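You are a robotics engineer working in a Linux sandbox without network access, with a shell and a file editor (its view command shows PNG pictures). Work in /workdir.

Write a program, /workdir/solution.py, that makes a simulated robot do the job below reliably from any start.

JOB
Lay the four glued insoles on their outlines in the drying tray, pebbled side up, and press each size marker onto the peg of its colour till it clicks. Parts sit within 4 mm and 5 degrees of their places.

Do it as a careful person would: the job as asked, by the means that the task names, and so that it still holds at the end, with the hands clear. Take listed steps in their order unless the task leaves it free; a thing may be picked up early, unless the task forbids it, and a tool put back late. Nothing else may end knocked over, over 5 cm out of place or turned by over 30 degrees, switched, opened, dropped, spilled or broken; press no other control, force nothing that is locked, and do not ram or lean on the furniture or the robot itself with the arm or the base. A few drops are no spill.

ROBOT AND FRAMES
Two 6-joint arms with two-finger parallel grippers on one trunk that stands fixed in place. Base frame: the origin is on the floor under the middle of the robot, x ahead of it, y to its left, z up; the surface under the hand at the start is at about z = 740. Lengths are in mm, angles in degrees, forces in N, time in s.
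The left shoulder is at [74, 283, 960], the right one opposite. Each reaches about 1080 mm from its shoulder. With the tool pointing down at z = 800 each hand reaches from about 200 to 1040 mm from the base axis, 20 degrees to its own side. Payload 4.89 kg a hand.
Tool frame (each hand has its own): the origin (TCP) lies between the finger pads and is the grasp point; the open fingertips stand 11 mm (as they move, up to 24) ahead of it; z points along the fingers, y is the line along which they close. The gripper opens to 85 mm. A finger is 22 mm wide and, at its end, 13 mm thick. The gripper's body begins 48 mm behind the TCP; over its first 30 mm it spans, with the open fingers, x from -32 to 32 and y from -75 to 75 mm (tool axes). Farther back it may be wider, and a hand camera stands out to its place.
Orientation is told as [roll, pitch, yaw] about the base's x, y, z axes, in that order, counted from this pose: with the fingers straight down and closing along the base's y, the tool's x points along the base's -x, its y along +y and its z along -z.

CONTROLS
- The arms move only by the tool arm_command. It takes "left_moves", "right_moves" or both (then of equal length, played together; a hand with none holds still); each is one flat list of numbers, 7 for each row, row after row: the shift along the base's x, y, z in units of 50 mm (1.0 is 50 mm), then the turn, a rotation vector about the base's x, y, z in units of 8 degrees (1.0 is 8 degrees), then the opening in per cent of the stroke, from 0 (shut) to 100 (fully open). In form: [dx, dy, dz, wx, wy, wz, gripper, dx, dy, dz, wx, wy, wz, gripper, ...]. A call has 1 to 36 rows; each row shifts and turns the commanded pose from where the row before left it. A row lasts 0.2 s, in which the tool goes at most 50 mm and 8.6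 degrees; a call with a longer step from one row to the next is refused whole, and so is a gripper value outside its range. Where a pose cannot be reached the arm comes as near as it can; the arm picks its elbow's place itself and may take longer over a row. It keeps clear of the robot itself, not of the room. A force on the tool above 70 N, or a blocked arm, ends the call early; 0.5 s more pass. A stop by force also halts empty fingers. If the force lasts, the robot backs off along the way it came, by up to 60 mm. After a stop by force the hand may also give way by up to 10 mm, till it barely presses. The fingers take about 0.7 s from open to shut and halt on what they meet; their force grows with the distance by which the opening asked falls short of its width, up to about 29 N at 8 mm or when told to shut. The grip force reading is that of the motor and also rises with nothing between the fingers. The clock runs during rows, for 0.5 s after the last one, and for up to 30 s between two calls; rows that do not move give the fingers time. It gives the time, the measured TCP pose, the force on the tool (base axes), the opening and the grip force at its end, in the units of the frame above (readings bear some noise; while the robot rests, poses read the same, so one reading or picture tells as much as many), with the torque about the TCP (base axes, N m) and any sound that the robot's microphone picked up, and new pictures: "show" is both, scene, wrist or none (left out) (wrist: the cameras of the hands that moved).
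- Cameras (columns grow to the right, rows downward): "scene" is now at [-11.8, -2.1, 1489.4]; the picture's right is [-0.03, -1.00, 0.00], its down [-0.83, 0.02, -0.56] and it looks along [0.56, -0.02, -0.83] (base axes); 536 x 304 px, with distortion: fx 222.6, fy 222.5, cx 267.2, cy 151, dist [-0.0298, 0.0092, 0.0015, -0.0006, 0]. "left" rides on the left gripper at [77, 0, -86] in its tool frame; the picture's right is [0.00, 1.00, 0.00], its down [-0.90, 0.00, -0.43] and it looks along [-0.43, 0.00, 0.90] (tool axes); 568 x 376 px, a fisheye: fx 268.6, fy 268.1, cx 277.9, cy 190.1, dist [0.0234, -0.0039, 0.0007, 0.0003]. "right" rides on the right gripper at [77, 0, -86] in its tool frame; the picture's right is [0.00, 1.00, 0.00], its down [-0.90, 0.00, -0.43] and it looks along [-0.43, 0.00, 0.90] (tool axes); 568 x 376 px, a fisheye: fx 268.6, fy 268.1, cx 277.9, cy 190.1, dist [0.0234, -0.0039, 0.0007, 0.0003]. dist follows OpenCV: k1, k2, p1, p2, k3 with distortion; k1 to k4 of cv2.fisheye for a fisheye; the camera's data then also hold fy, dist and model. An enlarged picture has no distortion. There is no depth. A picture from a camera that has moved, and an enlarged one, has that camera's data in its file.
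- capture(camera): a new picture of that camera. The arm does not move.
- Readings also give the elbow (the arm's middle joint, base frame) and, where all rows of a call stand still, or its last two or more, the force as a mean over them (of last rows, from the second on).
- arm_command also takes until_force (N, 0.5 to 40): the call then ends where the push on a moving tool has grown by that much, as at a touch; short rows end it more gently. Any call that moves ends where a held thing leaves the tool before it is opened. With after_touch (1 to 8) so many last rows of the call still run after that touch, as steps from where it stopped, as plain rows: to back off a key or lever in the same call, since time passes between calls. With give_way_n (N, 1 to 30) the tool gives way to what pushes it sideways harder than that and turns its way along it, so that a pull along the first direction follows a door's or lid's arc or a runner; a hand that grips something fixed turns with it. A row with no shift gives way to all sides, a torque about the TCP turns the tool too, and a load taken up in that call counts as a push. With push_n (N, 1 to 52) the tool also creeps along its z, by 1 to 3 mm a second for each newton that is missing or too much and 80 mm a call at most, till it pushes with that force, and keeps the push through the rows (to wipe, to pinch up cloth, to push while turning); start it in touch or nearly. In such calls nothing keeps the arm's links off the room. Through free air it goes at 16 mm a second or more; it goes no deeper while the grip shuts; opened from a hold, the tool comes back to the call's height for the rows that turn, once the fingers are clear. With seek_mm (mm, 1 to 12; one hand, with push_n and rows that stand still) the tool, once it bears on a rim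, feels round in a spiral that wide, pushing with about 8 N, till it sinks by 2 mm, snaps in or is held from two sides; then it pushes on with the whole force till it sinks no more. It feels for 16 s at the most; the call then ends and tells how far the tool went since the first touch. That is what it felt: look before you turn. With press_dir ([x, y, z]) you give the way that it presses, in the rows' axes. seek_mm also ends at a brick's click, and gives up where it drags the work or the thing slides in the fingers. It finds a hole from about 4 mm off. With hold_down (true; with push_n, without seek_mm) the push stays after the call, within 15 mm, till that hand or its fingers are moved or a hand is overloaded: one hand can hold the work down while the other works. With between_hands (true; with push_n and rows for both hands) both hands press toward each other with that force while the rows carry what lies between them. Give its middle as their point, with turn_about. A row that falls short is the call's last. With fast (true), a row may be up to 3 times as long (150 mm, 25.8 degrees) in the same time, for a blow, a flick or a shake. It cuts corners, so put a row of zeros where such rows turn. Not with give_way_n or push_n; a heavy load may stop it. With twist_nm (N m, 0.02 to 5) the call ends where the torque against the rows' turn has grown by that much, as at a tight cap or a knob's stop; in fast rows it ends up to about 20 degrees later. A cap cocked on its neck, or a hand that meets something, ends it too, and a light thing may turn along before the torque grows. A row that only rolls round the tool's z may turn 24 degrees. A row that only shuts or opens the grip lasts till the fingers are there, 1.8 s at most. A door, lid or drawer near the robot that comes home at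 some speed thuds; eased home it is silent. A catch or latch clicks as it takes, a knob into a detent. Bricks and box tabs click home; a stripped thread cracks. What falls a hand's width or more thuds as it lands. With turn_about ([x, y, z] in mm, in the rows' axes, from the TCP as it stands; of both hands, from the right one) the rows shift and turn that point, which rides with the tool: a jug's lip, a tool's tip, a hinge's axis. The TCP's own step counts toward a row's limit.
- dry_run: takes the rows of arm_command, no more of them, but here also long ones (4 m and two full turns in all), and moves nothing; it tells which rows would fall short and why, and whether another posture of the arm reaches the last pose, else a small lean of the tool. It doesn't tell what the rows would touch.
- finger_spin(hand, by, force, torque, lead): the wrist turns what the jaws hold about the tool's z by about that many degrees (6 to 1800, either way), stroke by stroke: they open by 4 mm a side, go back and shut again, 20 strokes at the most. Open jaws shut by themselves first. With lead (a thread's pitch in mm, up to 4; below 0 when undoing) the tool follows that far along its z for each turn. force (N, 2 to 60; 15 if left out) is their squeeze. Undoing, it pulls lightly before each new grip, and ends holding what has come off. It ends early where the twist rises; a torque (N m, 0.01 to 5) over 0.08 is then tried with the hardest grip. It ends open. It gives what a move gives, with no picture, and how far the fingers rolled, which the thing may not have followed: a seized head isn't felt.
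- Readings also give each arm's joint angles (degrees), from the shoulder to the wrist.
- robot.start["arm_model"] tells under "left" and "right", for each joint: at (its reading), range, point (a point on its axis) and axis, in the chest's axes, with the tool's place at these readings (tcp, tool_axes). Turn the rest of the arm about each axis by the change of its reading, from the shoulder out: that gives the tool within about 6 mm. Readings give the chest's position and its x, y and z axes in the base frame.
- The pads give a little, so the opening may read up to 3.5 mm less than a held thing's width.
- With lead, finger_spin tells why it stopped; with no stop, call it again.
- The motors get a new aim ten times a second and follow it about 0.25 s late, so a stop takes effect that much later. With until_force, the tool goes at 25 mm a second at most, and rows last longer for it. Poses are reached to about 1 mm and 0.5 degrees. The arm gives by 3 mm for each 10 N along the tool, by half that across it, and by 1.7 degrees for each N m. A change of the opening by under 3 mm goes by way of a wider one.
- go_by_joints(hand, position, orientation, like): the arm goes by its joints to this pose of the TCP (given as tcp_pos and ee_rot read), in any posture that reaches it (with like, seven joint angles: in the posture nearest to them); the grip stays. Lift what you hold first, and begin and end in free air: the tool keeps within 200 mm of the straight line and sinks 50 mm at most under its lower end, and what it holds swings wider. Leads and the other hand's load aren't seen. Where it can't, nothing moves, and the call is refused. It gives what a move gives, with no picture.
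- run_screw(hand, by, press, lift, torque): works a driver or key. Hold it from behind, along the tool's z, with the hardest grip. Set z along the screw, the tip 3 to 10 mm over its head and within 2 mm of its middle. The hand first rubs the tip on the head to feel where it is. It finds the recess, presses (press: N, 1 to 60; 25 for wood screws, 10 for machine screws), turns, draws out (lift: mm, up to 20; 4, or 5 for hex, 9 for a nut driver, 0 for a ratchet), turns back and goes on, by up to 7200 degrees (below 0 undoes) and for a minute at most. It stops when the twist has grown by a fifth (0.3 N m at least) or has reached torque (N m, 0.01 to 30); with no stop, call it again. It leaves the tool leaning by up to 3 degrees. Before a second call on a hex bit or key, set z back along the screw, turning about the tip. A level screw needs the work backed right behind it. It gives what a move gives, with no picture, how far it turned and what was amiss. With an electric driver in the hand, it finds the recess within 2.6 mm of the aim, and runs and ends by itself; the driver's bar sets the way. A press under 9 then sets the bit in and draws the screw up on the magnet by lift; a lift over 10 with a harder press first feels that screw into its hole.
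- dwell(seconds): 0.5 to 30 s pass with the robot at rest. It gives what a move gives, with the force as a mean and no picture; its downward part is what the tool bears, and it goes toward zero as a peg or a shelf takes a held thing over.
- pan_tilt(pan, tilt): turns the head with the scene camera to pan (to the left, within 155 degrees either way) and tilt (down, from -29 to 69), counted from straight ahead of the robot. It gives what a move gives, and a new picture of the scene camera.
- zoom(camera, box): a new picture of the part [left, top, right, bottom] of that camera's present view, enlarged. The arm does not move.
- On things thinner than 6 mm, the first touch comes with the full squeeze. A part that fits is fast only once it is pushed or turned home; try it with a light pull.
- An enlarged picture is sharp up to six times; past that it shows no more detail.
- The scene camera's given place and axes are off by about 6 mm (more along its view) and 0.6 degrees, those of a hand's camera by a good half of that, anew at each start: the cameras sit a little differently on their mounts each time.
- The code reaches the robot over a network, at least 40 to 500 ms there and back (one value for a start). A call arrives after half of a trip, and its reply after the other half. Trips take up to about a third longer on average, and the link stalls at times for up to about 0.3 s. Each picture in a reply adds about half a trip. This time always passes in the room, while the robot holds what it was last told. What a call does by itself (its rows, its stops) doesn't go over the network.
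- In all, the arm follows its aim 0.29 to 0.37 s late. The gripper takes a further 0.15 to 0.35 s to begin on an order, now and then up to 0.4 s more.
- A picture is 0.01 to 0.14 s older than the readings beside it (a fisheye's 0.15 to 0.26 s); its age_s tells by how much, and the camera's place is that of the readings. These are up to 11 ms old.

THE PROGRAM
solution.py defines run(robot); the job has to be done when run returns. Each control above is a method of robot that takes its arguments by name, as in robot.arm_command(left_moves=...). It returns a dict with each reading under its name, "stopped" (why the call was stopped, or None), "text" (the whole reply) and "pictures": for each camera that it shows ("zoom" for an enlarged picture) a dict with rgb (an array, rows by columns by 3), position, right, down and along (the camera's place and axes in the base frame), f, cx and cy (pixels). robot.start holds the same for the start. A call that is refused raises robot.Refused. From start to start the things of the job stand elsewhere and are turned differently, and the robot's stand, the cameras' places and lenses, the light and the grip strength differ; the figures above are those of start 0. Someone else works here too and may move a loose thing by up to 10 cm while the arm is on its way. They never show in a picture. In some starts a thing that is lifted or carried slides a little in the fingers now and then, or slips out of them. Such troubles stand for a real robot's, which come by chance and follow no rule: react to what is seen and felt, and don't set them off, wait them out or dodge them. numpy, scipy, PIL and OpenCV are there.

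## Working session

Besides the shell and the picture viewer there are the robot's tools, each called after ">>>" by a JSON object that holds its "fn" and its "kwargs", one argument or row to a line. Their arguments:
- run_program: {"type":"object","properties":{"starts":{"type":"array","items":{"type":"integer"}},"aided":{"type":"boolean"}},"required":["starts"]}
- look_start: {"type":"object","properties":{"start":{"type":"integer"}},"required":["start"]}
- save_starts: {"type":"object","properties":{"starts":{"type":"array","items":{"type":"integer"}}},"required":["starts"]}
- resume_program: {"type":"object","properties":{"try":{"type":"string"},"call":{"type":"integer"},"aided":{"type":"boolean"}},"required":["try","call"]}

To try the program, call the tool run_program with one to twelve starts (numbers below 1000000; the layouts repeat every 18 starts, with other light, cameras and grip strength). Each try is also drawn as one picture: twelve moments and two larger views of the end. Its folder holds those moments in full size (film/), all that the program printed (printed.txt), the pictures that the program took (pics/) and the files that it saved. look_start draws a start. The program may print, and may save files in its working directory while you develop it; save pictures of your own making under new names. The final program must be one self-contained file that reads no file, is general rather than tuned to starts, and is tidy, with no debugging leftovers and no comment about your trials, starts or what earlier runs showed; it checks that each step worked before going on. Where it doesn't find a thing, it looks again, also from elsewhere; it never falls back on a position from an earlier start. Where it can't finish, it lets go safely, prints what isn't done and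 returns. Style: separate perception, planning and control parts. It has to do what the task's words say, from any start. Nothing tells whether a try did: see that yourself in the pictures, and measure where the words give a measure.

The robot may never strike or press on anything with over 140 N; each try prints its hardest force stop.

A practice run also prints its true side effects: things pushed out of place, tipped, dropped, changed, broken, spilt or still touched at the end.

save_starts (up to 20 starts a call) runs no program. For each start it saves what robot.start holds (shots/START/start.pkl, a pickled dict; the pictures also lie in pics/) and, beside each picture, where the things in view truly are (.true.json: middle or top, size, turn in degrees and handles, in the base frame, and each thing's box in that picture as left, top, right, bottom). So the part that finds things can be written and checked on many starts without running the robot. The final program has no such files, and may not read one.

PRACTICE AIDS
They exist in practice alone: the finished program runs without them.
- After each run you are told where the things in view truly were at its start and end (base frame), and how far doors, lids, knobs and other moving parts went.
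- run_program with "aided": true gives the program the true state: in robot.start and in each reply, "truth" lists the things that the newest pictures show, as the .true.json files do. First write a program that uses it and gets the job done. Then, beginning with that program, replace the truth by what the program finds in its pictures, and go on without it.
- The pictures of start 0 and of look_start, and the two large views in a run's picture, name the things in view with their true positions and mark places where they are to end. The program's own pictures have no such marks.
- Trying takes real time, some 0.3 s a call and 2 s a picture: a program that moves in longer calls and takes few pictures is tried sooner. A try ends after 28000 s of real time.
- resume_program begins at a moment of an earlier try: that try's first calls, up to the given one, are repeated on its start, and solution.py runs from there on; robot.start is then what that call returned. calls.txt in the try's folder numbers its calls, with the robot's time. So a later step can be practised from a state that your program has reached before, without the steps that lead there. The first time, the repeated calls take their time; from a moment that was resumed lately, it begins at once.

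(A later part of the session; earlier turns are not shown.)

View /workdir/pics/a.png

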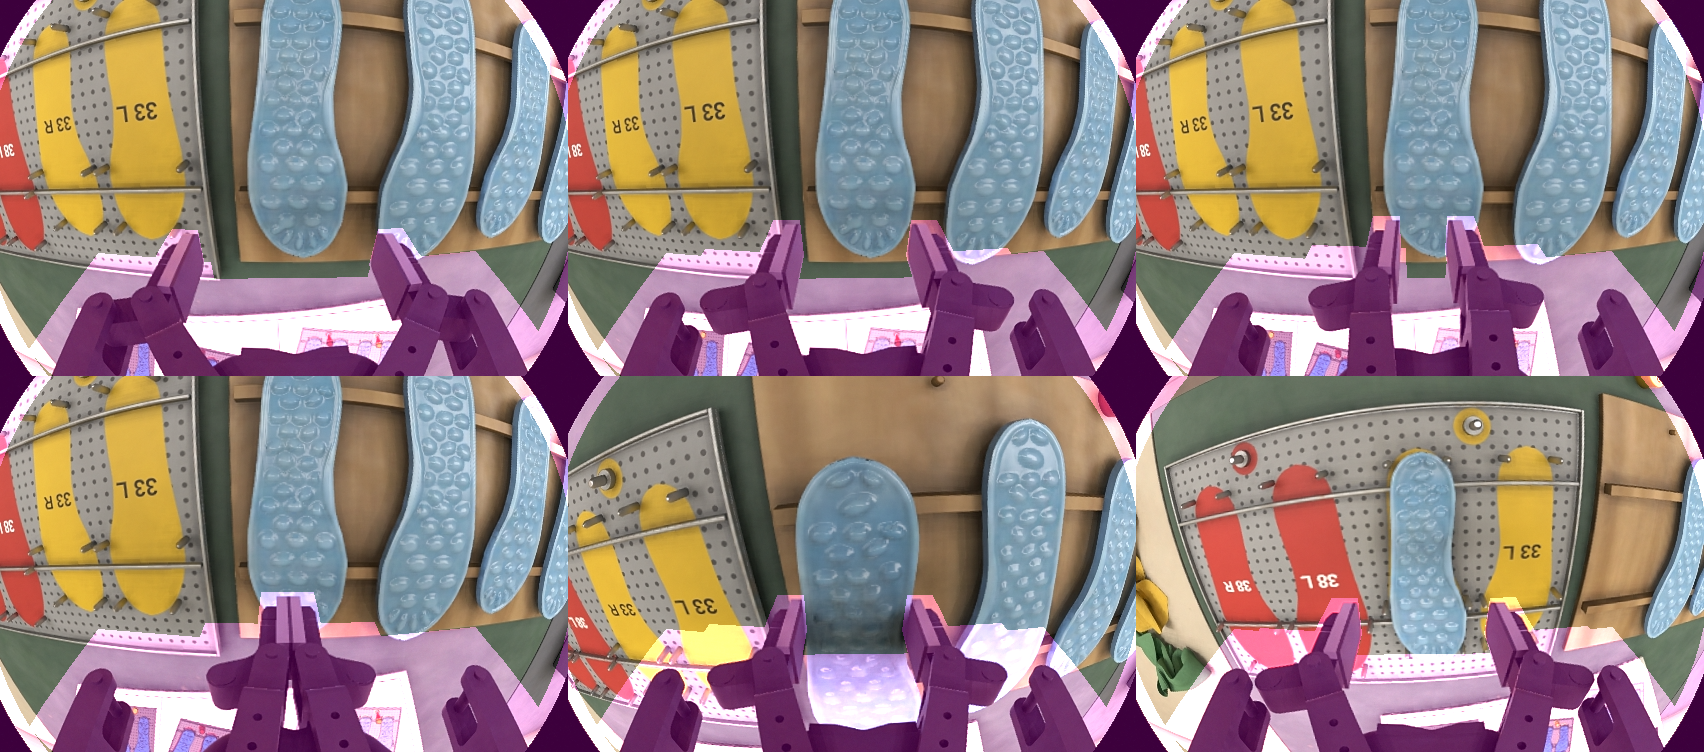

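```bash
cd /workdir; ls; ls dev; ls runs; cat dev/p0_head.py
```

```text
dev
mont.py
pics
runs
shots
solution.py
start0
t1.py
K.npy
a1.py
a2.py
a3.py
a4.py
a5.py
a6.py
a7.py
base.py
cal0.pkl
cam.py
dots.pkl
e1.py
e2.py
e3.py
fix0.pkl
mosaic.png
outl.pkl
p0_head.py
p1_perception.py
t_perc.py
002_start1
003_start0
004_start0
005_start0
006_start0
006_start1
006_start8
"""Lay four glued insoles on their outlines in the drying tray, then click the size markers onto their pegs.

The order is the leaflet's: small insoles, large insoles, markers. Lengths are in mm, angles in degrees,
and poses are 4x4 frames in the robot's base axes.
"""
from dataclasses import dataclass, field
from functools import lru_cache
from itertools import product

import cv2
import numpy as np
from scipy import ndimage
from scipy.interpolate import CubicSpline
from scipy.optimize import least_squares
from scipy.spatial.transform import Rotation


class Setback(Exception):
    """A step did not work; the hand has to get clear, and the step may be tried again."""


# ======================================================================================================
# Geometry
# ======================================================================================================

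X, Y, Z = np.eye(3)
inverse = np.linalg.inv
norm = np.linalg.norm


def unit(vector):
    return vector / norm(vector, axis=-1, keepdims=True)


def wrapped(degrees):
    return (degrees + 180) % 360 - 180


def frame(position=(0, 0, 0), turn=(0, 0, 0)):
    """A pose from a position and a rotation vector."""
    pose = np.eye(4)
    pose[:3, :3] = Rotation.from_rotvec(np.radians(turn)).as_matrix()
    pose[:3, 3] = position
    return pose


def frame_of_axes(position, x, y, z):
    pose = frame(position)
    pose[:3, :3] = Rotation.from_matrix(np.column_stack([x, y, z])).as_matrix()
    return pose


def origin(pose):
    return pose[:3, 3]


def shifted(pose, offset):
    return frame(offset) @ pose


def at_height(pose, z):
    return shifted(pose, (z - pose[2, 3]) * Z)


def mapped(pose, points):
    return np.asarray(points, float) @ pose[:3, :3].T + origin(pose)


def lifted(points, z=0.0):
    """Points of a plane as points in space."""
    points = np.asarray(points, float)
    return np.concatenate([points, np.zeros(points.shape[:-1] + (1,)) + np.asarray(z)[..., None]], -1)


def heading(pose):
    return np.degrees(np.arctan2(pose[1, 0], pose[0, 0]))


def tilt(pose):
    return np.degrees(np.arccos(np.clip(pose[2, 2], -1, 1)))


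def turn_between(start, end):
    return Rotation.from_matrix(end[:3, :3] @ start[:3, :3].T).as_rotvec(degrees=True)


def is_near(first, second, distance, angle):
    return norm(origin(first) - origin(second)) <= distance and norm(turn_between(first, second)) <= angle


def rectangle(half_x, half_y, centre=(0, 0)):
    return np.array([[-1, -1], [1, -1], [1, 1], [-1, 1]]) * (half_x, half_y) + np.asarray(centre, float)


def circle(radius, centre=(0, 0), count=48):
    angles = np.linspace(0, 2 * np.pi, count, endpoint=False)
    return radius * np.column_stack([np.cos(angles), np.sin(angles)]) + centre


def grid(*axes):
    return np.stack(np.meshgrid(*axes, indexing="ij"), -1)


def box_surface(low, high, step):
    """Points on the faces of a box."""
    points = grid(*[np.linspace(a, b, int(np.ceil(abs(b - a) / step)) + 1) for a, b in zip(low, high)])
    return points[(np.isclose(points, low) | np.isclose(points, high)).any(-1)]


def fill(canvas, cells, value):
    """Paint a polygon given in the canvas's own (row, column) indices."""
    cv2.fillPoly(canvas, [np.round(cells[:, ::-1] * 16).astype(np.int32)], value, shift=4)


# ======================================================================================================
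# Shapes of the parts and of the hand
# ======================================================================================================

NOMINAL_TABLE_Z = 740.0

# Insole frame: the middle of its underside, y toward the toe. The knots outline the large left one.
INSOLE_KNOTS = [
    (2.6, -120.1), (12.2, -116.7), (20.1, -109.6), (24.9, -100.4), (27.7, -90.1), (27.9, -71.4),
    (26.2, -50.7), (24.0, -30.0), (24.7, -9.4), (28.7, 11.1), (36.0, 30.6), (40.8, 50.6),
    (41.1, 71.2), (38.5, 89.7), (34.6, 99.6), (29.7, 108.8), (21.8, 115.8), (12.5, 119.9),
    (2.4, 119.6), (-7.0, 115.8), (-15.7, 110.0), (-22.9, 102.1), (-28.9, 93.2), (-35.2, 79.9),
    (-40.4, 60.0), (-41.4, 39.4), (-40.0, 18.9), (-37.0, -1.6), (-34.5, -22.4), (-32.6, -43.2),
    (-31.5, -64.0), (-30.2, -84.8), (-28.0, -96.8), (-23.7, -106.5), (-16.9, -114.6), (-7.7, -119.4)]
INSOLE_PINS = [(-27.6, 103.6), (37.6, 103.6), (-45.9, 38.5), (42.9, 38.5), (-27.1, -110.0), (24.9, -110.0)]
INSOLE_EDGE_HEIGHT = 7.2
INSOLE_HEIGHT = 9.0

# Tray frame: the middle of its floor, x from the yellow pair to the red pair, y toward the toes.
TRAY_HALF = (205.0, 145.0)
TRAY_FLOOR = 6.0
TRAY_RIM_TOP = 11.0
TRAY_RAIL_TOP = 7.0
TRAY_RAILS = (-78.0, 52.0)
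TRAY_PIN_TOP = 21.0
TRAY_DOT_PITCH = 12.0
PEGS = {"yellow": (-104.1, -125.0), "red": (95.5, -125.0)}
PEG_DISC_RADIUS = 15.0
PEG_SEAT = 6.0
PEG_TOP = 20.0

# Board frame: the middle of its upper face. It looks the same from both ends, so its rails and dowels
# are listed for both.
BOARD_HALF = (205.0, 145.0)
BOARD_THICKNESS = 8.0
BOARD_RAILS = (-75.0, -55.0, 55.0, 75.0)
BOARD_DOWELS = list(product((-103.0, 103.0), (-125.0, 125.0)))
BOARD_RAIL_TOP = 12.0

# Marker frame: its middle, z toward the numbered end.
MARKER_RADIUS = 12.0
MARKER_HALF_HEIGHT = 11.0
MARKER_RIMS = np.vstack([lifted(circle(radius), z) for radius, z in ((12, -11), (12, 9.8), (10.9, 11))])


@dataclass(frozen=True)
class Insole:
    name: str
    colour: str
    scale: float
    mirror: int
    place: tuple

    @lru_cache
    def contour(self, count=144):
        """Points round the edge and their outward normals."""
        knots = np.array(INSOLE_KNOTS + INSOLE_KNOTS[:1])
        spline = CubicSpline(np.linspace(0, 1, len(knots)), knots, bc_type="periodic")
        steps = np.arange(count) / count
        flip = np.array([self.mirror, 1])
        return spline(steps) * self.scale * flip, unit(spline(steps, 1)[:, ::-1] * (1, -1)) * flip

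    def outline(self, margin=0.0):
        points, normals = self.contour()
        return points + margin * normals

    def pins(self):
        return np.array(INSOLE_PINS) * self.scale * (self.mirror, 1) + self.place

    def seat(self, tray):
        """Its pose when it lies on the rails over its outline."""
        return tray @ frame((*self.place, TRAY_RAIL_TOP))


INSOLES = (
    Insole("small right insole", "yellow", 0.868, -1, (-58.8, -3.0)),
    Insole("small left insole", "yellow", 0.868, 1, (-149.2, -3.0)),
    Insole("large left insole", "red", 1.0, 1, (44.9, 13.0)),
    Insole("large right insole", "red", 1.0, -1, (146.1, 13.0)))


def marker_seat(tray, colour):
    return tray @ frame((*PEGS[colour], PEG_SEAT + MARKER_HALF_HEIGHT))


STROKE = 85.0
FINGER_HALF_WIDTH = 11.0
FINGER_THICKNESS = 13.0
FINGERS_DOWN = frame(turn=180 * Y)
CAMERA_IN_TOOL = np.array([77.0, 0.0, -86.0])
HAND_BODY = np.vstack([
    box_surface((-20, -75, -48), (20, 75, -14), 10),
    box_surface((-40, -75, -150), (40, 75, -48), 15),
    box_surface((50, -35, -120), (105, 35, -68), 15),
    box_surface((-65, -65, -300), (65, 65, -150), 25)])


def tip_reach(opening):
    """How far the fingertips stand ahead of the TCP."""
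    return float(np.interp(opening, (0, 24, 40, 52, 62, 72, 85), (23.9, 24.0, 22.5, 20.6, 18.5, 15.5, 10.9)))


def finger_points(opening, step=3.0):
    tip = tip_reach(opening)
    points = box_surface((-FINGER_HALF_WIDTH, opening / 2, tip - 38),
                         (FINGER_HALF_WIDTH, opening / 2 + FINGER_THICKNESS, tip), step)
    return [points, points * (1, -1, 1)]


def gripper_blocks(opening):
    """Convex pieces that cover what a hand camera sees of its own gripper."""
    knuckle = box_surface((-19, opening / 2 - 4, -50), (19, opening / 2 + 32, tip_reach(opening) - 36), 10)
    link = box_surface((-20, 28, -70), (20, 75, -22), 10)
    palm = box_surface((-36, -45, -75), (36, 45, -50), 10)
    return finger_points(opening, 8) + [part * (1, side, 1) for part in (knuckle, link) for side in (1, -1)] + [palm]
```

```bash
cd /workdir; cat dev/p1_perception.py
```

```text
# ======================================================================================================
# Perception
# ======================================================================================================

# Surface colours as log(red / green) and log(blue / green), counted from the grey of the tray's floor.
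COLOURS = {"grey": (0.0, 0.0), "blue": (-0.20, 0.13), "green": (-0.16, -0.11), "wood": (0.18, -0.25),
           "yellow": (0.18, -0.80), "red": (0.80, -0.12)}
LABEL = {name: index for index, name in enumerate(COLOURS)}
UNSEEN = len(COLOURS)


@dataclass
class CameraFix:
    """What has been learnt of a camera: how it sits on its mount, and its colour cast."""
    mount: np.ndarray = field(default_factory=frame)
    cast: np.ndarray = field(default_factory=lambda: np.array([0.035, -0.08]))
    calibrated: bool = False


class View:
    """A picture with its camera's geometry."""

    def __init__(self, picture, fix):
        self.picture = picture
        self.rgb = np.asarray(picture["rgb"], np.float32)
        self.cast = fix.cast
        self.stated = frame_of_axes(picture["position"], picture["right"], picture["down"], picture["along"])
        self.pose = self.stated @ fix.mount
        self.clear = np.ones(self.rgb.shape[:2], np.uint8)
        if picture.get("model") == "fisheye":
            rows, columns = np.indices(self.clear.shape)
            self.clear[np.hypot(columns - picture["cx"], rows - picture["cy"]) > 1.1 * picture["f"]] = 0

    def project(self, points, camera=None):
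        """The pixels (column, row) at which points appear."""
        camera = self.pose if camera is None else camera
        local = (np.asarray(points, float) - origin(camera)) @ camera[:3, :3]
        picture, model = self.picture, self.picture.get("model")
        if model == "fisheye":
            k = picture["dist"]
            off_axis = np.hypot(local[..., 0], local[..., 1]) + 1e-9
            angle = np.arctan2(off_axis, local[..., 2])
            spread = angle * np.polyval([k[3], k[2], k[1], k[0], 1], angle ** 2) / off_axis
            x, y = local[..., 0] * spread, local[..., 1] * spread
        else:
            depth = np.maximum(local[..., 2], 1.0)
            x, y = local[..., 0] / depth, local[..., 1] / depth
            if model == "radial":
                k1, k2, p1, p2, k3 = picture["dist"]
                r2 = x * x + y * y
                spread = np.polyval([k3, k2, k1, 1], r2)
                x, y = (x * spread + 2 * p1 * x * y + p2 * (r2 + 2 * x * x),
                        y * spread + p1 * (r2 + 2 * y * y) + 2 * p2 * x * y)
        return np.stack([picture["f"] * x + picture["cx"], picture.get("fy", picture["f"]) * y + picture["cy"]], -1)

    def pixel_size(self, point):
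        return norm(point - origin(self.pose), axis=-1) / self.picture["f"]

    def hide(self, points):
        """Leave out of all later searches whatever a convex body covers."""
        hull = cv2.convexHull(np.clip(self.project(points), -5000, 5000).astype(np.float32))[:, 0]
        fill(self.clear, hull[:, ::-1], 0)

    def sample(self, points):
        """The colours at a two-dimensional array of points, and which of them are in sight."""
        pixels = np.clip(self.project(points), -1e4, 1e4).astype(np.float32)
        rgb = cv2.remap(self.rgb, pixels, None, cv2.INTER_LINEAR, borderMode=cv2.BORDER_REPLICATE)
        return rgb, cv2.remap(self.clear, pixels, None, cv2.INTER_NEAREST) > 0

    def chroma(self, rgb):
        logs = np.log(rgb + 8)
        return logs[..., [0, 2]] - logs[..., [1]] - self.cast

    def classify(self, rgb, seen=True):
        chroma = self.chroma(rgb)
        labels = np.argmin([np.square(chroma - colour).sum(-1) for colour in COLOURS.values()], axis=0)
        return np.where(seen & (rgb.max(-1) > 30), labels, UNSEEN)

    def labels(self, points):
        return self.classify(*self.sample(points))

    def box_round(self, points):
        """The part of this view, as [left, top, right, bottom], that holds the points."""
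        pixels = self.project(points).reshape(-1, 2)
        size = np.array(self.clear.shape[::-1])
        low = np.clip(pixels.min(0), 0, size - 40)
        return [int(value) for value in (*low, *np.clip(pixels.max(0), low + 40, size))]


def refined(guess, misfit, slack, noise):
    """The pose near a guess with the least misfit; slack tells how far each of its six values may stray."""
    def pose_of(values):
        return guess @ frame(values[:3] * slack[:3], values[3:] * slack[3:])

    def residuals(values):
        errors = misfit(pose_of(values)) / noise
        return np.concatenate([np.sign(errors) * np.sqrt(4 * np.log1p(errors ** 2 / 4)), values])

    slack = np.asarray(slack, float)
    return pose_of(least_squares(residuals, np.full(6, 1e-3), method="lm", x_scale=1.0, max_nfev=200, ftol=1e-5).x)


# ---- Flat colour patterns ----------------------------------------------------------------------------
# A pattern is a list of (polygons, the colours expected in them); later entries cover earlier ones.

def all_but(*names):
    return [name for name in COLOURS if name not in names]


TRAY_PATTERN = (
    [([rectangle(*TRAY_HALF)], ["grey"])]
    + [([insole.outline(1) + insole.place for insole in INSOLES if insole.colour == colour], [colour, "blue"])
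       for colour in PEGS]
    + [([circle(PEG_DISC_RADIUS, peg)], [colour]) for colour, peg in PEGS.items()])
BOARD_PATTERN = [([rectangle(BOARD_HALF[0] + 20, BOARD_HALF[1] + 20)], all_but("wood")),
                 ([rectangle(*BOARD_HALF)], ["wood", "blue", "yellow", "red"])]


def insole_pattern(insole):
    return [([insole.outline(9)], all_but("blue")), ([insole.outline()], ["blue"])]


@dataclass
class Match:
    pose: np.ndarray
    agreement: float
    in_sight: float


def match_pattern(view, pattern, centre, span, yaws, cell, count=1):
    """The best level poses for a pattern within span (x, y) of a centre, each at a place of its own."""
    half = int(max(norm(polygon, axis=1).max() for polygons, _ in pattern for polygon in polygons) / cell) + 1
    steps = np.ceil(np.broadcast_to(span, 2) / cell).astype(int)
    labels = view.labels(lifted(grid(*[np.arange(-n - half, n + half + 1) * cell for n in steps])) + centre)
    votes = [np.float32([1 if name in expected else -1 for name in COLOURS] + [0])[labels] for _, expected in pattern]

    def stencil(yaw):
        regions = np.full((2 * half + 1,) * 2, -1, np.int16)
        for index, (polygons, _) in enumerate(pattern):
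            for polygon in polygons:
                fill(regions, mapped(frame(turn=yaw * Z), lifted(polygon))[:, :2] / cell + half, index)
        return [np.float32(regions == index) for index in range(len(pattern))]

    def score_map(masks):
        return sum(cv2.matchTemplate(vote, mask, cv2.TM_CCORR) for vote, mask in zip(votes, masks))

    scores = np.array([score_map(stencil(yaw)) for yaw in yaws])
    matches, apart = [], int(25 / cell)
    for _ in range(count):
        turn, row, column = np.unravel_index(np.argmax(scores), scores.shape)
        covered = sum(stencil(yaws[turn])) > 0
        seen = labels[row:row + 2 * half + 1, column:column + 2 * half + 1][covered] != UNSEEN
        position = centre + lifted(((row, column) - steps) * cell)
        matches.append(Match(frame(position, yaws[turn] * Z), scores[turn, row, column] / max(seen.sum(), 1), seen.mean()))
        alike = np.abs(wrapped(np.asarray(yaws) - yaws[turn])) < 45
        scores[alike, max(row - apart, 0):row + apart + 1, max(column - apart, 0):column + apart + 1] = -1e9
    return matches


def match_near(view, pattern, guess):
    """A pattern's pose, where it is known to within a finger's width."""
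    rough = match_pattern(view, pattern, origin(guess), 21, heading(guess) + np.arange(-4, 4.1, 2), 3.0)[0].pose
    return match_pattern(view, pattern, origin(rough), 4.5, heading(rough) + np.arange(-1.5, 1.6, 0.5), 1.5)[0]


def match_anywhere(view, pattern, centre, span):
    return match_near(view, pattern, match_pattern(view, pattern, centre, span, np.arange(0, 360, 4), 6.0)[0].pose)


# ---- Tray and board ----------------------------------------------------------------------------------

@lru_cache
def tray_dots():
    """The dots of the tray's floor that stand well clear of everything else."""
    dots = grid(np.arange(-16, 17), np.arange(-11, 12)).reshape(-1, 2) * TRAY_DOT_PITCH
    keep_off = [insole.outline(5) + insole.place for insole in INSOLES]
    keep_off += [circle(PEG_DISC_RADIUS + 4, peg) for peg in PEGS.values()]
    keep_off += [circle(8, pin) for insole in INSOLES for pin in insole.pins()]
    keep_off += [rectangle(TRAY_HALF[0], 7, (0, y)) for y in TRAY_RAILS]
    return np.array([dot for dot in dots
                     if all(cv2.pointPolygonTest(np.float32(area), tuple(dot), False) < 0 for area in keep_off)])


def spot_dots(view, tray):
    """Pair the floor's dots with the dark spots seen next to where they should be: (dots, pixels)."""
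    corner = -np.array(TRAY_HALF)
    rgb, seen = view.sample(mapped(tray, lifted(grid(*[np.arange(-half, half + 1) for half in TRAY_HALF]))))
    light = np.log(rgb.mean(-1) + 8)
    darkness = ndimage.gaussian_filter(light, 3.2) - ndimage.gaussian_filter(light, 1.3)
    smooth = cv2.GaussianBlur(rgb, (0, 0), 1.5)
    on_floor = ndimage.binary_erosion(seen & (norm(view.chroma(smooth), axis=-1) < 0.2), iterations=3)
    dots, spots = [], []
    for dot in tray_dots():
        low = (dot - corner).astype(int) - 5
        window = darkness[low[0]:low[0] + 11, low[1]:low[1] + 11]
        peak = np.array(np.unravel_index(np.argmax(window), window.shape))
        row, column = low + peak
        if peak.min() == 0 or peak.max() == 10 or window.max() < 0.03 or not on_floor[row, column]:
            continue
        d = darkness[row - 1:row + 2, column - 1:column + 2]
        cross = (d[2, 2] + d[0, 0] - d[2, 0] - d[0, 2]) / 4
        bend = np.array([[d[2, 1] + d[0, 1] - 2 * d[1, 1], cross], [cross, d[1, 2] + d[1, 0] - 2 * d[1, 1]]])
        sharpest, flattest = np.linalg.eigvalsh(bend)
        if flattest < 0.4 * sharpest:
            dots.append(dot)
            spots.append(corner + (row, column) - np.linalg.solve(bend, [d[2, 1] - d[0, 1], d[1, 2] - d[1, 0]]) / 2)
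    return lifted(np.reshape(dots, (-1, 2))), view.project(mapped(tray, lifted(np.reshape(spots, (-1, 2)))))


@dataclass
class TraySighting:
    view: View
    dots: np.ndarray
    pixels: np.ndarray

    def misfit(self, tray, camera=None):
        return (self.view.project(mapped(tray, self.dots), camera) - self.pixels).ravel()

    def level_pose(self, guess):
        return refined(guess, self.misfit, (50, 50, 0, 0, 0, 10), 0.3)


def sight_dots(view, rough):
    """Lock on to the floor's dots, from the middle of those in sight outward."""
    pose = rough
    for radius in (80, 160, 500, 500):
        dots, pixels = spot_dots(view, pose)
        if len(dots) < 25:
            return None
        distance = norm(dots - np.median(dots, axis=0), axis=1)
        inner = distance <= max(radius, np.sort(distance)[20])
        pose = refined(pose, TraySighting(view, dots[inner], pixels[inner]).misfit, (5, 5, 4, 0.5, 0.5, 1), 0.4)
    errors = norm(TraySighting(view, dots, pixels).misfit(pose).reshape(-1, 2), axis=1)
    good = errors < 0.7
    return TraySighting(view, dots[good], pixels[good]) if good.sum() >= max(25, 0.6 * len(dots)) else None


def find_tray(view, last):
    """The tray's exact pose and its sighting in a hand camera's view, or None."""
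    for search in (lambda: match_near(view, TRAY_PATTERN, last),
                   lambda: match_anywhere(view, TRAY_PATTERN, origin(last), 150)):
        match = search()
        sighting = match.agreement > 0.62 and match.in_sight > 0.25 and sight_dots(view, match.pose)
        if sighting:
            return sighting.level_pose(match.pose), sighting
    return None


def find_board(view, last):
    for search in (lambda: match_near(view, BOARD_PATTERN, last),
                   lambda: match_anywhere(view, BOARD_PATTERN, origin(last), 150)):
        match = search()
        if match.agreement > 0.85 and match.in_sight > 0.6:
            return match.pose
    return None


def floor_cast(view, tray):
    """A camera's colour cast, read off the tray's grey floor."""
    rgb, seen = view.sample(mapped(tray, lifted(tray_dots()))[None])
    chroma = view.chroma(rgb[seen & (rgb.max(-1) > 45)])
    neutral = chroma[norm(chroma, axis=1) < 0.22]
    return view.cast + np.median(neutral, axis=0) if len(neutral) > 15 else view.cast


def solve_mount(sightings, tray):
    """How a hand camera sits on its mount, from several sightings of the resting tray: (mount, misfit)."""
    def residuals(values):
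        mount, pose = frame(values[:3], values[3:6]), tray @ frame((*values[6:8], 0), values[8] * Z)
        return [s.misfit(pose, s.view.stated @ mount) for s in sightings]

    values = least_squares(lambda v: np.concatenate(residuals(v) + [v[:6] / (10, 10, 10, 1, 1, 1)]),
                           np.zeros(9), loss="soft_l1", f_scale=0.5).x
    return frame(values[:3], values[3:6]), max(np.median(np.abs(errors)) for errors in residuals(values))


# ---- Insoles -----------------------------------------------------------------------------------------

@dataclass
class InsoleFit:
    pose: np.ndarray
    support: float


def insole_silhouette(view, insole, pose):
    """The insole's edge as the camera sees it: the lower edge where the side faces it, else the upper."""
    points, normals = insole.contour()
    camera = mapped(inverse(pose), origin(view.pose))
    facing = ((camera[:2] - points) * normals).sum(1) > 0
    return lifted(points, np.where(facing, 0.0, INSOLE_EDGE_HEIGHT)), lifted(normals)


def blue_edges(view, points, normals, reach):
    """Where blue ends along each normal: (offsets, whether an edge was found, whether it is in sight)."""
    step = 0.25
    offsets = np.arange(-reach - 2, reach + 2 + step / 2, step)
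    rgb, seen = view.sample(points[:, None] + normals[:, None] * offsets[:, None])
    chroma = view.chroma(rgb)
    blue = ndimage.gaussian_filter1d(np.clip(chroma[..., 1] - chroma[..., 0], -0.3, 0.36), 2, axis=1)
    fall = -np.gradient(blue, axis=1)[:, 7:-7]
    inside, outside = blue[:, :-14], blue[:, 14:]
    usable = seen[:, :-14] & seen[:, 7:-7] & seen[:, 14:]
    strength = np.where(usable & (inside > 0.17) & (outside < 0.2) & (inside - outside > 0.13), fall, 0)
    best = np.argmax(strength * np.exp(-0.5 * (offsets[7:-7] / reach) ** 2), axis=1)
    weights = np.maximum(fall, 0) * (np.abs(np.arange(fall.shape[1]) - best[:, None]) <= 4) + 1e-9
    found = strength[np.arange(len(best)), best] > 0.005
    return weights @ offsets[7:-7] / weights.sum(1), found, usable[:, usable.shape[1] // 2]


def fit_insole(views, insole, guess, slack, reaches=(8, 4, 2.5, 2)):
    """Fit the insole's edge to one or more views. Support is the share of its visible edge that fits."""
    def edge_misfit(view, pose, reach):
        local, normals = insole_silhouette(view, insole, pose)
        points, normals = mapped(pose, local), normals @ pose[:3, :3].T
        offsets, found, in_sight = blue_edges(view, points, normals, reach)
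        pixels = view.project(points + normals * offsets[:, None])[found]
        along = view.project(points + np.cross(pose[:3, 2], normals)) - view.project(points)
        across = (unit(along[:, ::-1] * (1, -1)) * view.pixel_size(points)[:, None])[found]
        return (lambda p: ((view.project(mapped(p, local[found])) - pixels) * across).sum(1)), in_sight.sum()

    pose = guess
    for reach in reaches:
        misfits, visible = zip(*[edge_misfit(view, pose, reach) for view in views])
        pose = refined(guess, lambda p: np.concatenate([misfit(p) for misfit in misfits]), slack, max(reach / 4, 0.5))
    support = min((np.abs(misfit(pose)) < 0.9).sum() / max(count, 50) for misfit, count in zip(misfits, visible))
    return InsoleFit(pose, support)


LYING_SLACK = (15, 15, 6, 2, 4, 8)
HELD_SLACK = (1.5, 6, 3, 4, 1, 3)


def find_insole(view, insole, centre, span, table_z):
    """Search an area for one insole by its size and handedness."""
    level = np.array([*centre[:2], table_z + 27])
    matches = match_pattern(view, insole_pattern(insole), level, span, np.arange(0, 360, 5), 4.0, count=4)
    fits = [fit_insole([view], insole, shifted(match.pose, -INSOLE_EDGE_HEIGHT * Z), LYING_SLACK)
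            for match in matches if match.agreement > 0.3 and match.in_sight > 0.6]
    fits = [fit for fit in fits if -6 < fit.pose[2, 3] - table_z < 42]
    return max(fits, key=lambda fit: fit.support, default=None)


def seat_error(insole, pose, tray):
    """How far an insole is from its seat: (shift, turn, height of its highest end over the rails)."""
    relative = inverse(insole.seat(tray)) @ pose
    return norm(relative[:2, 3]), abs(heading(relative)), mapped(relative, lifted(insole.outline()))[:, 2].max()


# ---- Markers -----------------------------------------------------------------------------------------

def marker_spots(view, colour, centre, span):
    """Marker-sized patches of a colour within span of a centre, the likeliest first."""
    cell = 2.0
    points = lifted(grid(*[np.arange(-half - 40, half + 41, cell) for half in np.broadcast_to(span, 2)])) + centre
    patch = np.float32(view.labels(points) == LABEL[colour])
    radius = norm(grid(*[np.arange(-17, 18) * cell] * 2), axis=-1)
    core, ring = [cv2.filter2D(patch, -1, np.float32(mask / mask.sum()))
                  for mask in (radius <= 14, (radius >= 26) & (radius <= 34))]
    score = ndimage.gaussian_filter(core - 1.5 * ring, 1)
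    peaks = (score == ndimage.maximum_filter(score, 11)) & (score > 0.3)
    return list(points[peaks][np.argsort(-score[peaks])])


SILHOUETTE_WAYS = circle(1, count=32)


class MarkerSighting:
    """A marker's silhouette in an enlarged picture, as its extent in many directions."""

    def __init__(self, view, colour, near):
        self.view, self.colour = view, colour
        self.scale = view.pixel_size(near)
        smooth = cv2.GaussianBlur(view.rgb, (0, 0), 1.2)
        self.painted = np.uint8(view.classify(smooth) == LABEL[colour])
        solid = cv2.morphologyEx(self.painted, cv2.MORPH_CLOSE, self._disc(1.0))
        solid = cv2.morphologyEx(np.uint8(ndimage.binary_fill_holes(solid)), cv2.MORPH_OPEN, self._disc(0.8))
        count, pieces, stats, middles = cv2.connectedComponentsWithStats(solid)
        sized = [i for i in range(1, count) if 300 < stats[i, cv2.CC_STAT_AREA] * self.scale ** 2 < 1500]
        self.found = bool(sized)
        if self.found:
            piece = min(sized, key=lambda i: norm(middles[i] - view.project(near)))
            hull = cv2.convexHull(np.argwhere(pieces == piece)[:, ::-1].astype(np.float32))[:, 0]
            self.extent = (hull @ SILHOUETTE_WAYS.T).max(0)

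    def _disc(self, radius):
        return cv2.getStructuringElement(cv2.MORPH_ELLIPSE, (2 * int(radius / self.scale) + 1,) * 2)

    def misfit(self, pose):
        return ((self.view.project(mapped(pose, MARKER_RIMS)) @ SILHOUETTE_WAYS.T).max(0) - self.extent) * self.scale

    def lettering(self, pose):
        """Evidence that the number is on the pose's upper end (above zero) or on its lower end (below)."""
        facing = unit(origin(self.view.pose) - origin(pose)) @ pose[:3, 2]
        ring = np.array([lifted(circle(radius), np.sign(facing) * MARKER_HALF_HEIGHT) for radius in (6, 7, 8)])
        pixels = self.view.project(mapped(pose, ring)).astype(np.float32)
        ink = 1 - cv2.remap(self.painted, pixels, None, cv2.INTER_NEAREST).mean()
        return np.sign(facing) * max(abs(facing) - 0.15, 0) * np.clip(ink - 0.1, -0.1, 0.1)


def marker_misfit(sightings, pose):
    return np.concatenate([sighting.misfit(pose) for sighting in sightings])


def fit_marker(sightings, guess, slack):
    """A marker's pose near a guess, and its misfit."""
    pose = refined(guess, lambda p: marker_misfit(sightings, p), slack, 0.4)
    return pose, max(np.percentile(np.abs(sighting.misfit(pose)), 70) for sighting in sightings)


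def resolve_marker(sightings, near):
    """A marker's pose from views from several sides, however it lies, and its misfit."""
    slack = (40, 40, 40, 60, 60, 0)
    centred = origin(refined(frame(near), lambda p: marker_misfit(sightings, p), (40, 40, 40, 0, 0, 0), 5.0))
    leans = [(0, 0, 0)] + [angle * way for angle in (45, 90) for way in lifted(circle(1, count=6))]
    fits = [fit_marker(sightings, frame(centred, lean), slack)[0] for lean in leans]
    pose = min(fits, key=lambda p: np.abs(marker_misfit(sightings, p)).sum())
    if sum(sighting.lettering(pose) for sighting in sightings) < 0:
        pose = pose @ frame(turn=180 * X)
    return fit_marker(sightings, pose, slack)
```

```bash
cd /workdir; cat dev/t_perc.py; cat dev/base.py; cat mont.py; cat dev/e3.py
```

```text
import pickle,sys,time,json;sys.path.append('..')
exec(open('p0_head.py').read()+open('p1_perception.py').read())
from mont import mont
np.set_printoptions(precision=2,suppress=True,linewidth=200)
def pr(T): return np.r_[origin(T),heading(T),tilt(T)]
def mk(s,fix):
    v=View(s['pic'],fix);T=frame(s['p']);T[:3,:3]=s['R']
    for b in gripper_blocks(s['opening']): v.hide(mapped(T,b))
    return v
S=pickle.load(open('../runs/004_start0/shots.pkl','rb'));S5=pickle.load(open('../runs/005_start0/shots.pkl','rb'))
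fix=CameraFix();tray=frame((545,-190,746),-88*Z);sg=[]
for i in range(10):
    t=time.time();v=mk(S[i],fix);m=match_near(v,TRAY_PATTERN,tray);p,s=find_tray(v,tray);sg.append(s)
    print(i,pr(m.pose),round(m.agreement,2),round(m.in_sight,2),pr(p),len(s.dots),floor_cast(v,p),round(time.time()-t,2))
for ids in (range(10),(0,4,5,6,8),(1,4,6,7)):
    M,e=solve_mount([sg[i] for i in ids],tray);print(origin(M),turn_between(frame(),M),e)
fix.mount=solve_mount(sg,tray)[0];fix.cast=floor_cast(v,p);tray=p;pickle.dump((fix.mount,fix.cast),open('fix0.pkl','wb'))
for s in S5[4:]+[S[14],S[16],S[18]]:
    v=mk(s,fix);m=match_near(v,TRAY_PATTERN,tray);r=find_tray(v,tray);print(pr(m.pose),round(m.agreement,2),round(m.in_sight,2),r and (pr(r[0]),len(r[1].dots),floor_cast(v,r[0])))
for i in (18,20,22):
    v=mk(S[i],fix);m=match_near(v,BOARD_PATTERN,frame((520,230,748),-90*Z));print('board',pr(m.pose),m.agreement,m.in_sight)
    for ins in INSOLES:
        t=time.time();f=find_insole(v,ins,(515,235),(250,350),740);print(ins.name,f and (pr(f.pose),f.support),round(time.time()-t,2))
for s in S5:
    t=[t for t in s['truth'] if t['name']=='small right insole'][0];g=frame(np.array(t['centre'])+(3,-2,-3),(t['yaw']+2)*Z)
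    f=fit_insole([mk(s,fix)],INSOLES[0],g,LYING_SLACK);print(s['tag'],t['centre'],t['yaw'],t['foot_top_z'],pr(f.pose),f.support)
ims=[]
for s in (S[27],S[29],S[31],S[32],S5[4],S5[9]):
    v=mk(s,fix);im=v.rgb.copy();im[v.clear==0]=im[v.clear==0]*1.5+(60,0,60);ims.append(np.uint8(im.clip(0,255))[...,::-1])
mont(ims,'../pics/a.png',3)
import numpy as np, pickle
from scipy.spatial.transform import Rotation as Rot
R0=np.diag([-1.,1,-1])
def tool_R(yaw,lean=0,roll=0):
    return Rot.from_euler('z',yaw,degrees=True).as_matrix()@Rot.from_euler('y',lean,degrees=True).as_matrix()@Rot.from_euler('x',roll,degrees=True).as_matrix()@R0
class H:
    def __init__(s,robot,name):
        s.robot=robot;s.name=name;s.r=robot.start;s.g=s.r[name+'_opening']/85.*100;s.g=min(100,s.g)
        e=Rot.from_matrix(s.R@R0).as_euler('ZYX',degrees=True); s.a=np.array(e); s.c=s.p
    @property
    def p(s): return np.array(s.r[s.name+'_tcp_pos'])
    @property
    def R(s): return Rot.from_euler('xyz',s.r[s.name+'_ee_rot'],degrees=True).as_matrix()@R0
    def rows(s,p,a,step=40,turn=7.5):
        a=np.array(a,float);p=np.array(p,float)
        n=max(1,int(np.ceil(max(np.linalg.norm(p-s.c)/step,np.linalg.norm(a-s.a)/turn))))
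        rows=[];Rp=tool_R(*s.a)
        for i in range(1,n+1):
            R=tool_R(*(s.a+(a-s.a)*i/n)); w=Rot.from_matrix(R@Rp.T).as_rotvec(degrees=True);Rp=R
            rows.append([float(v) for v in list((p-s.c)/n/50)+list(w/8)+[s.g]])
        return rows
    def go(s,p,a=None,g=None,step=40,turn=7.5,still=1,**kw):
        if a is None:a=s.a
        a=np.array((list(a)+[0,0])[:3],float)
        if g is not None:s.g=float(g)
        rows=s.rows(p,a,step,turn)+[[0,0,0,0,0,0,s.g]]*still
        for i in range(0,len(rows),36):
            s.r=s.robot.arm_command(**{s.name+'_moves':sum(rows[i:i+36],[])},**kw)
            if s.r['stopped']: print('STOPPED',s.r['stopped']);break
        s.a=a;s.c=np.array(p,float)
        if s.r['stopped']: s.c=s.p
        print(s.name,'go',np.round(p,1),a,'->',s.p,s.r[s.name+'_ee_rot'],'F',s.r[s.name+'_wrist_force'],'open',s.r[s.name+'_opening'],s.r[s.name+'_grip_force'],'q',s.r[s.name+'_joint angles'])
        return s.r
    def dry(s,p,a):
        a=np.array((list(a)+[0,0])[:3],float)
        return s.robot.dry_run(**{s.name+'_moves':sum(s.rows(p,a,200,20),[])})
    def grip(s,mm,n=1):
        s.g=float(min(100,mm/85*100))
        s.r=s.robot.arm_command(**{s.name+'_moves':[0,0,0,0,0,0,s.g]*n})
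        print('grip',mm,'->',s.r[s.name+'_opening'],s.r[s.name+'_grip_force'],s.r[s.name+'_wrist_force'],s.r['stopped'])
        return s.r
    def shot(s,tag,box=None):
        r=s.robot.capture(camera=s.name) if box is None else s.robot.zoom(camera=s.name,box=box)
        pic=list(r['pictures'].values())[0]
        SHOTS.append(dict(tag=tag,hand=s.name,pic=pic,p=s.p,R=s.R,opening=s.r[s.name+'_opening'],truth=r.get('truth')))
        return pic
SHOTS=[]
def save(): pickle.dump(SHOTS,open('shots.pkl','wb'))
def thing(r,name):
    t=r['truth']; t=t['things'] if isinstance(t,dict) else t
    return [x for x in t if x['name']==name]
import sys,cv2,numpy as np
def mont(files,out,cols=2,scale=1.0):
    ims=[cv2.imread(f) if isinstance(f,str) else f for f in files]
    ims=[cv2.resize(i,None,fx=scale,fy=scale,interpolation=cv2.INTER_CUBIC if scale>1 else cv2.INTER_AREA) for i in ims]
    h=max(i.shape[0] for i in ims);w=max(i.shape[1] for i in ims)
    rows=(len(ims)+cols-1)//cols
    M=np.zeros((rows*h,cols*w,3),np.uint8)
    for k,i in enumerate(ims):
        M[k//cols*h:k//cols*h+i.shape[0],k%cols*w:k%cols*w+i.shape[1]]=i
        if isinstance(files[k],str): cv2.putText(M,files[k].split('/')[-1][:-4],(k%cols*w+3,k//cols*h+14),0,0.45,(0,255,255),1)
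    cv2.imwrite(out,M)
if __name__=='__main__':
    mont(sys.argv[4:],sys.argv[1],int(sys.argv[2]),float(sys.argv[3]))
def l2w(xy,c,yaw):
    co,si=np.cos(np.radians(yaw)),np.sin(np.radians(yaw))
    return np.array([c[0]+co*xy[0]-si*xy[1],c[1]+si*xy[0]+co*xy[1]])
def settle(R,p,a):
    R.go(p,a)
    for i in range(2):
        e=np.array(p)-R.p
        if np.linalg.norm(e)<.5:break
        R.go(R.c+e,a)
def extra(r): return {k:v for k,v in r.items() if not k.startswith(('left','right','chest','head','truth','pictures','text'))}, r['text'].split('\n')[-2:]
def run(robot):
    R=H(robot,'right')
    if abs(thing(robot.start,'drying tray')[0]['centre'][0]-538)<1:
        R.go([339,93,850],(0,0),g=50)
        settle(R,[339,93,800],(0,0));R.shot('m')
        R.go(R.c-(0,0,32),step=8);R.shot('m')
        R.grip(0);R.shot('m')
        R.go(R.c+(0,0,50),step=8);R.shot('m',[200,150,360,310])
        t=l2w((-104.1,-125),(538.5,-197.3),-89.2)
        settle(R,[*t,800],(0,0));R.shot('m');print(thing(robot.capture(camera='right'),'size marker'))
        R.go(R.c-(0,0,8),step=4);R.shot('m')
        for i in range(22):
            r=R.go(R.c-(0,0,1),still=2);print('   ',r['right_mean force'],extra(r))
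            if r['right_mean force'][2]>32:break
        R.shot('m');print(thing(robot.capture(camera='right'),'size marker'))
        R.go(R.c+(0,0,R.p[2]-R.c[2]),still=2)
        for i in range(3):
            r=R.go(R.c+(0,0,1),still=2);print('   ',r['right_mean force'],extra(r))
        R.grip(36);R.go(R.c+(0,0,50));R.shot('m')
    else:
        R.go([500,-100,1000],(0,0))
        robot.zoom(camera='scene',box=[150,150,290,210])
        for m in thing(robot.start,'size marker'):
            if m['tilt']>5:
                c=np.array(m['centre'])
                for d,a in (((0,0,90),(0,0)),((0,0,90),(80,0)),((0,0,90),(160,0))):
                    R.go(c+d,a);R.shot('m',[218,95,338,215])
    save()
```

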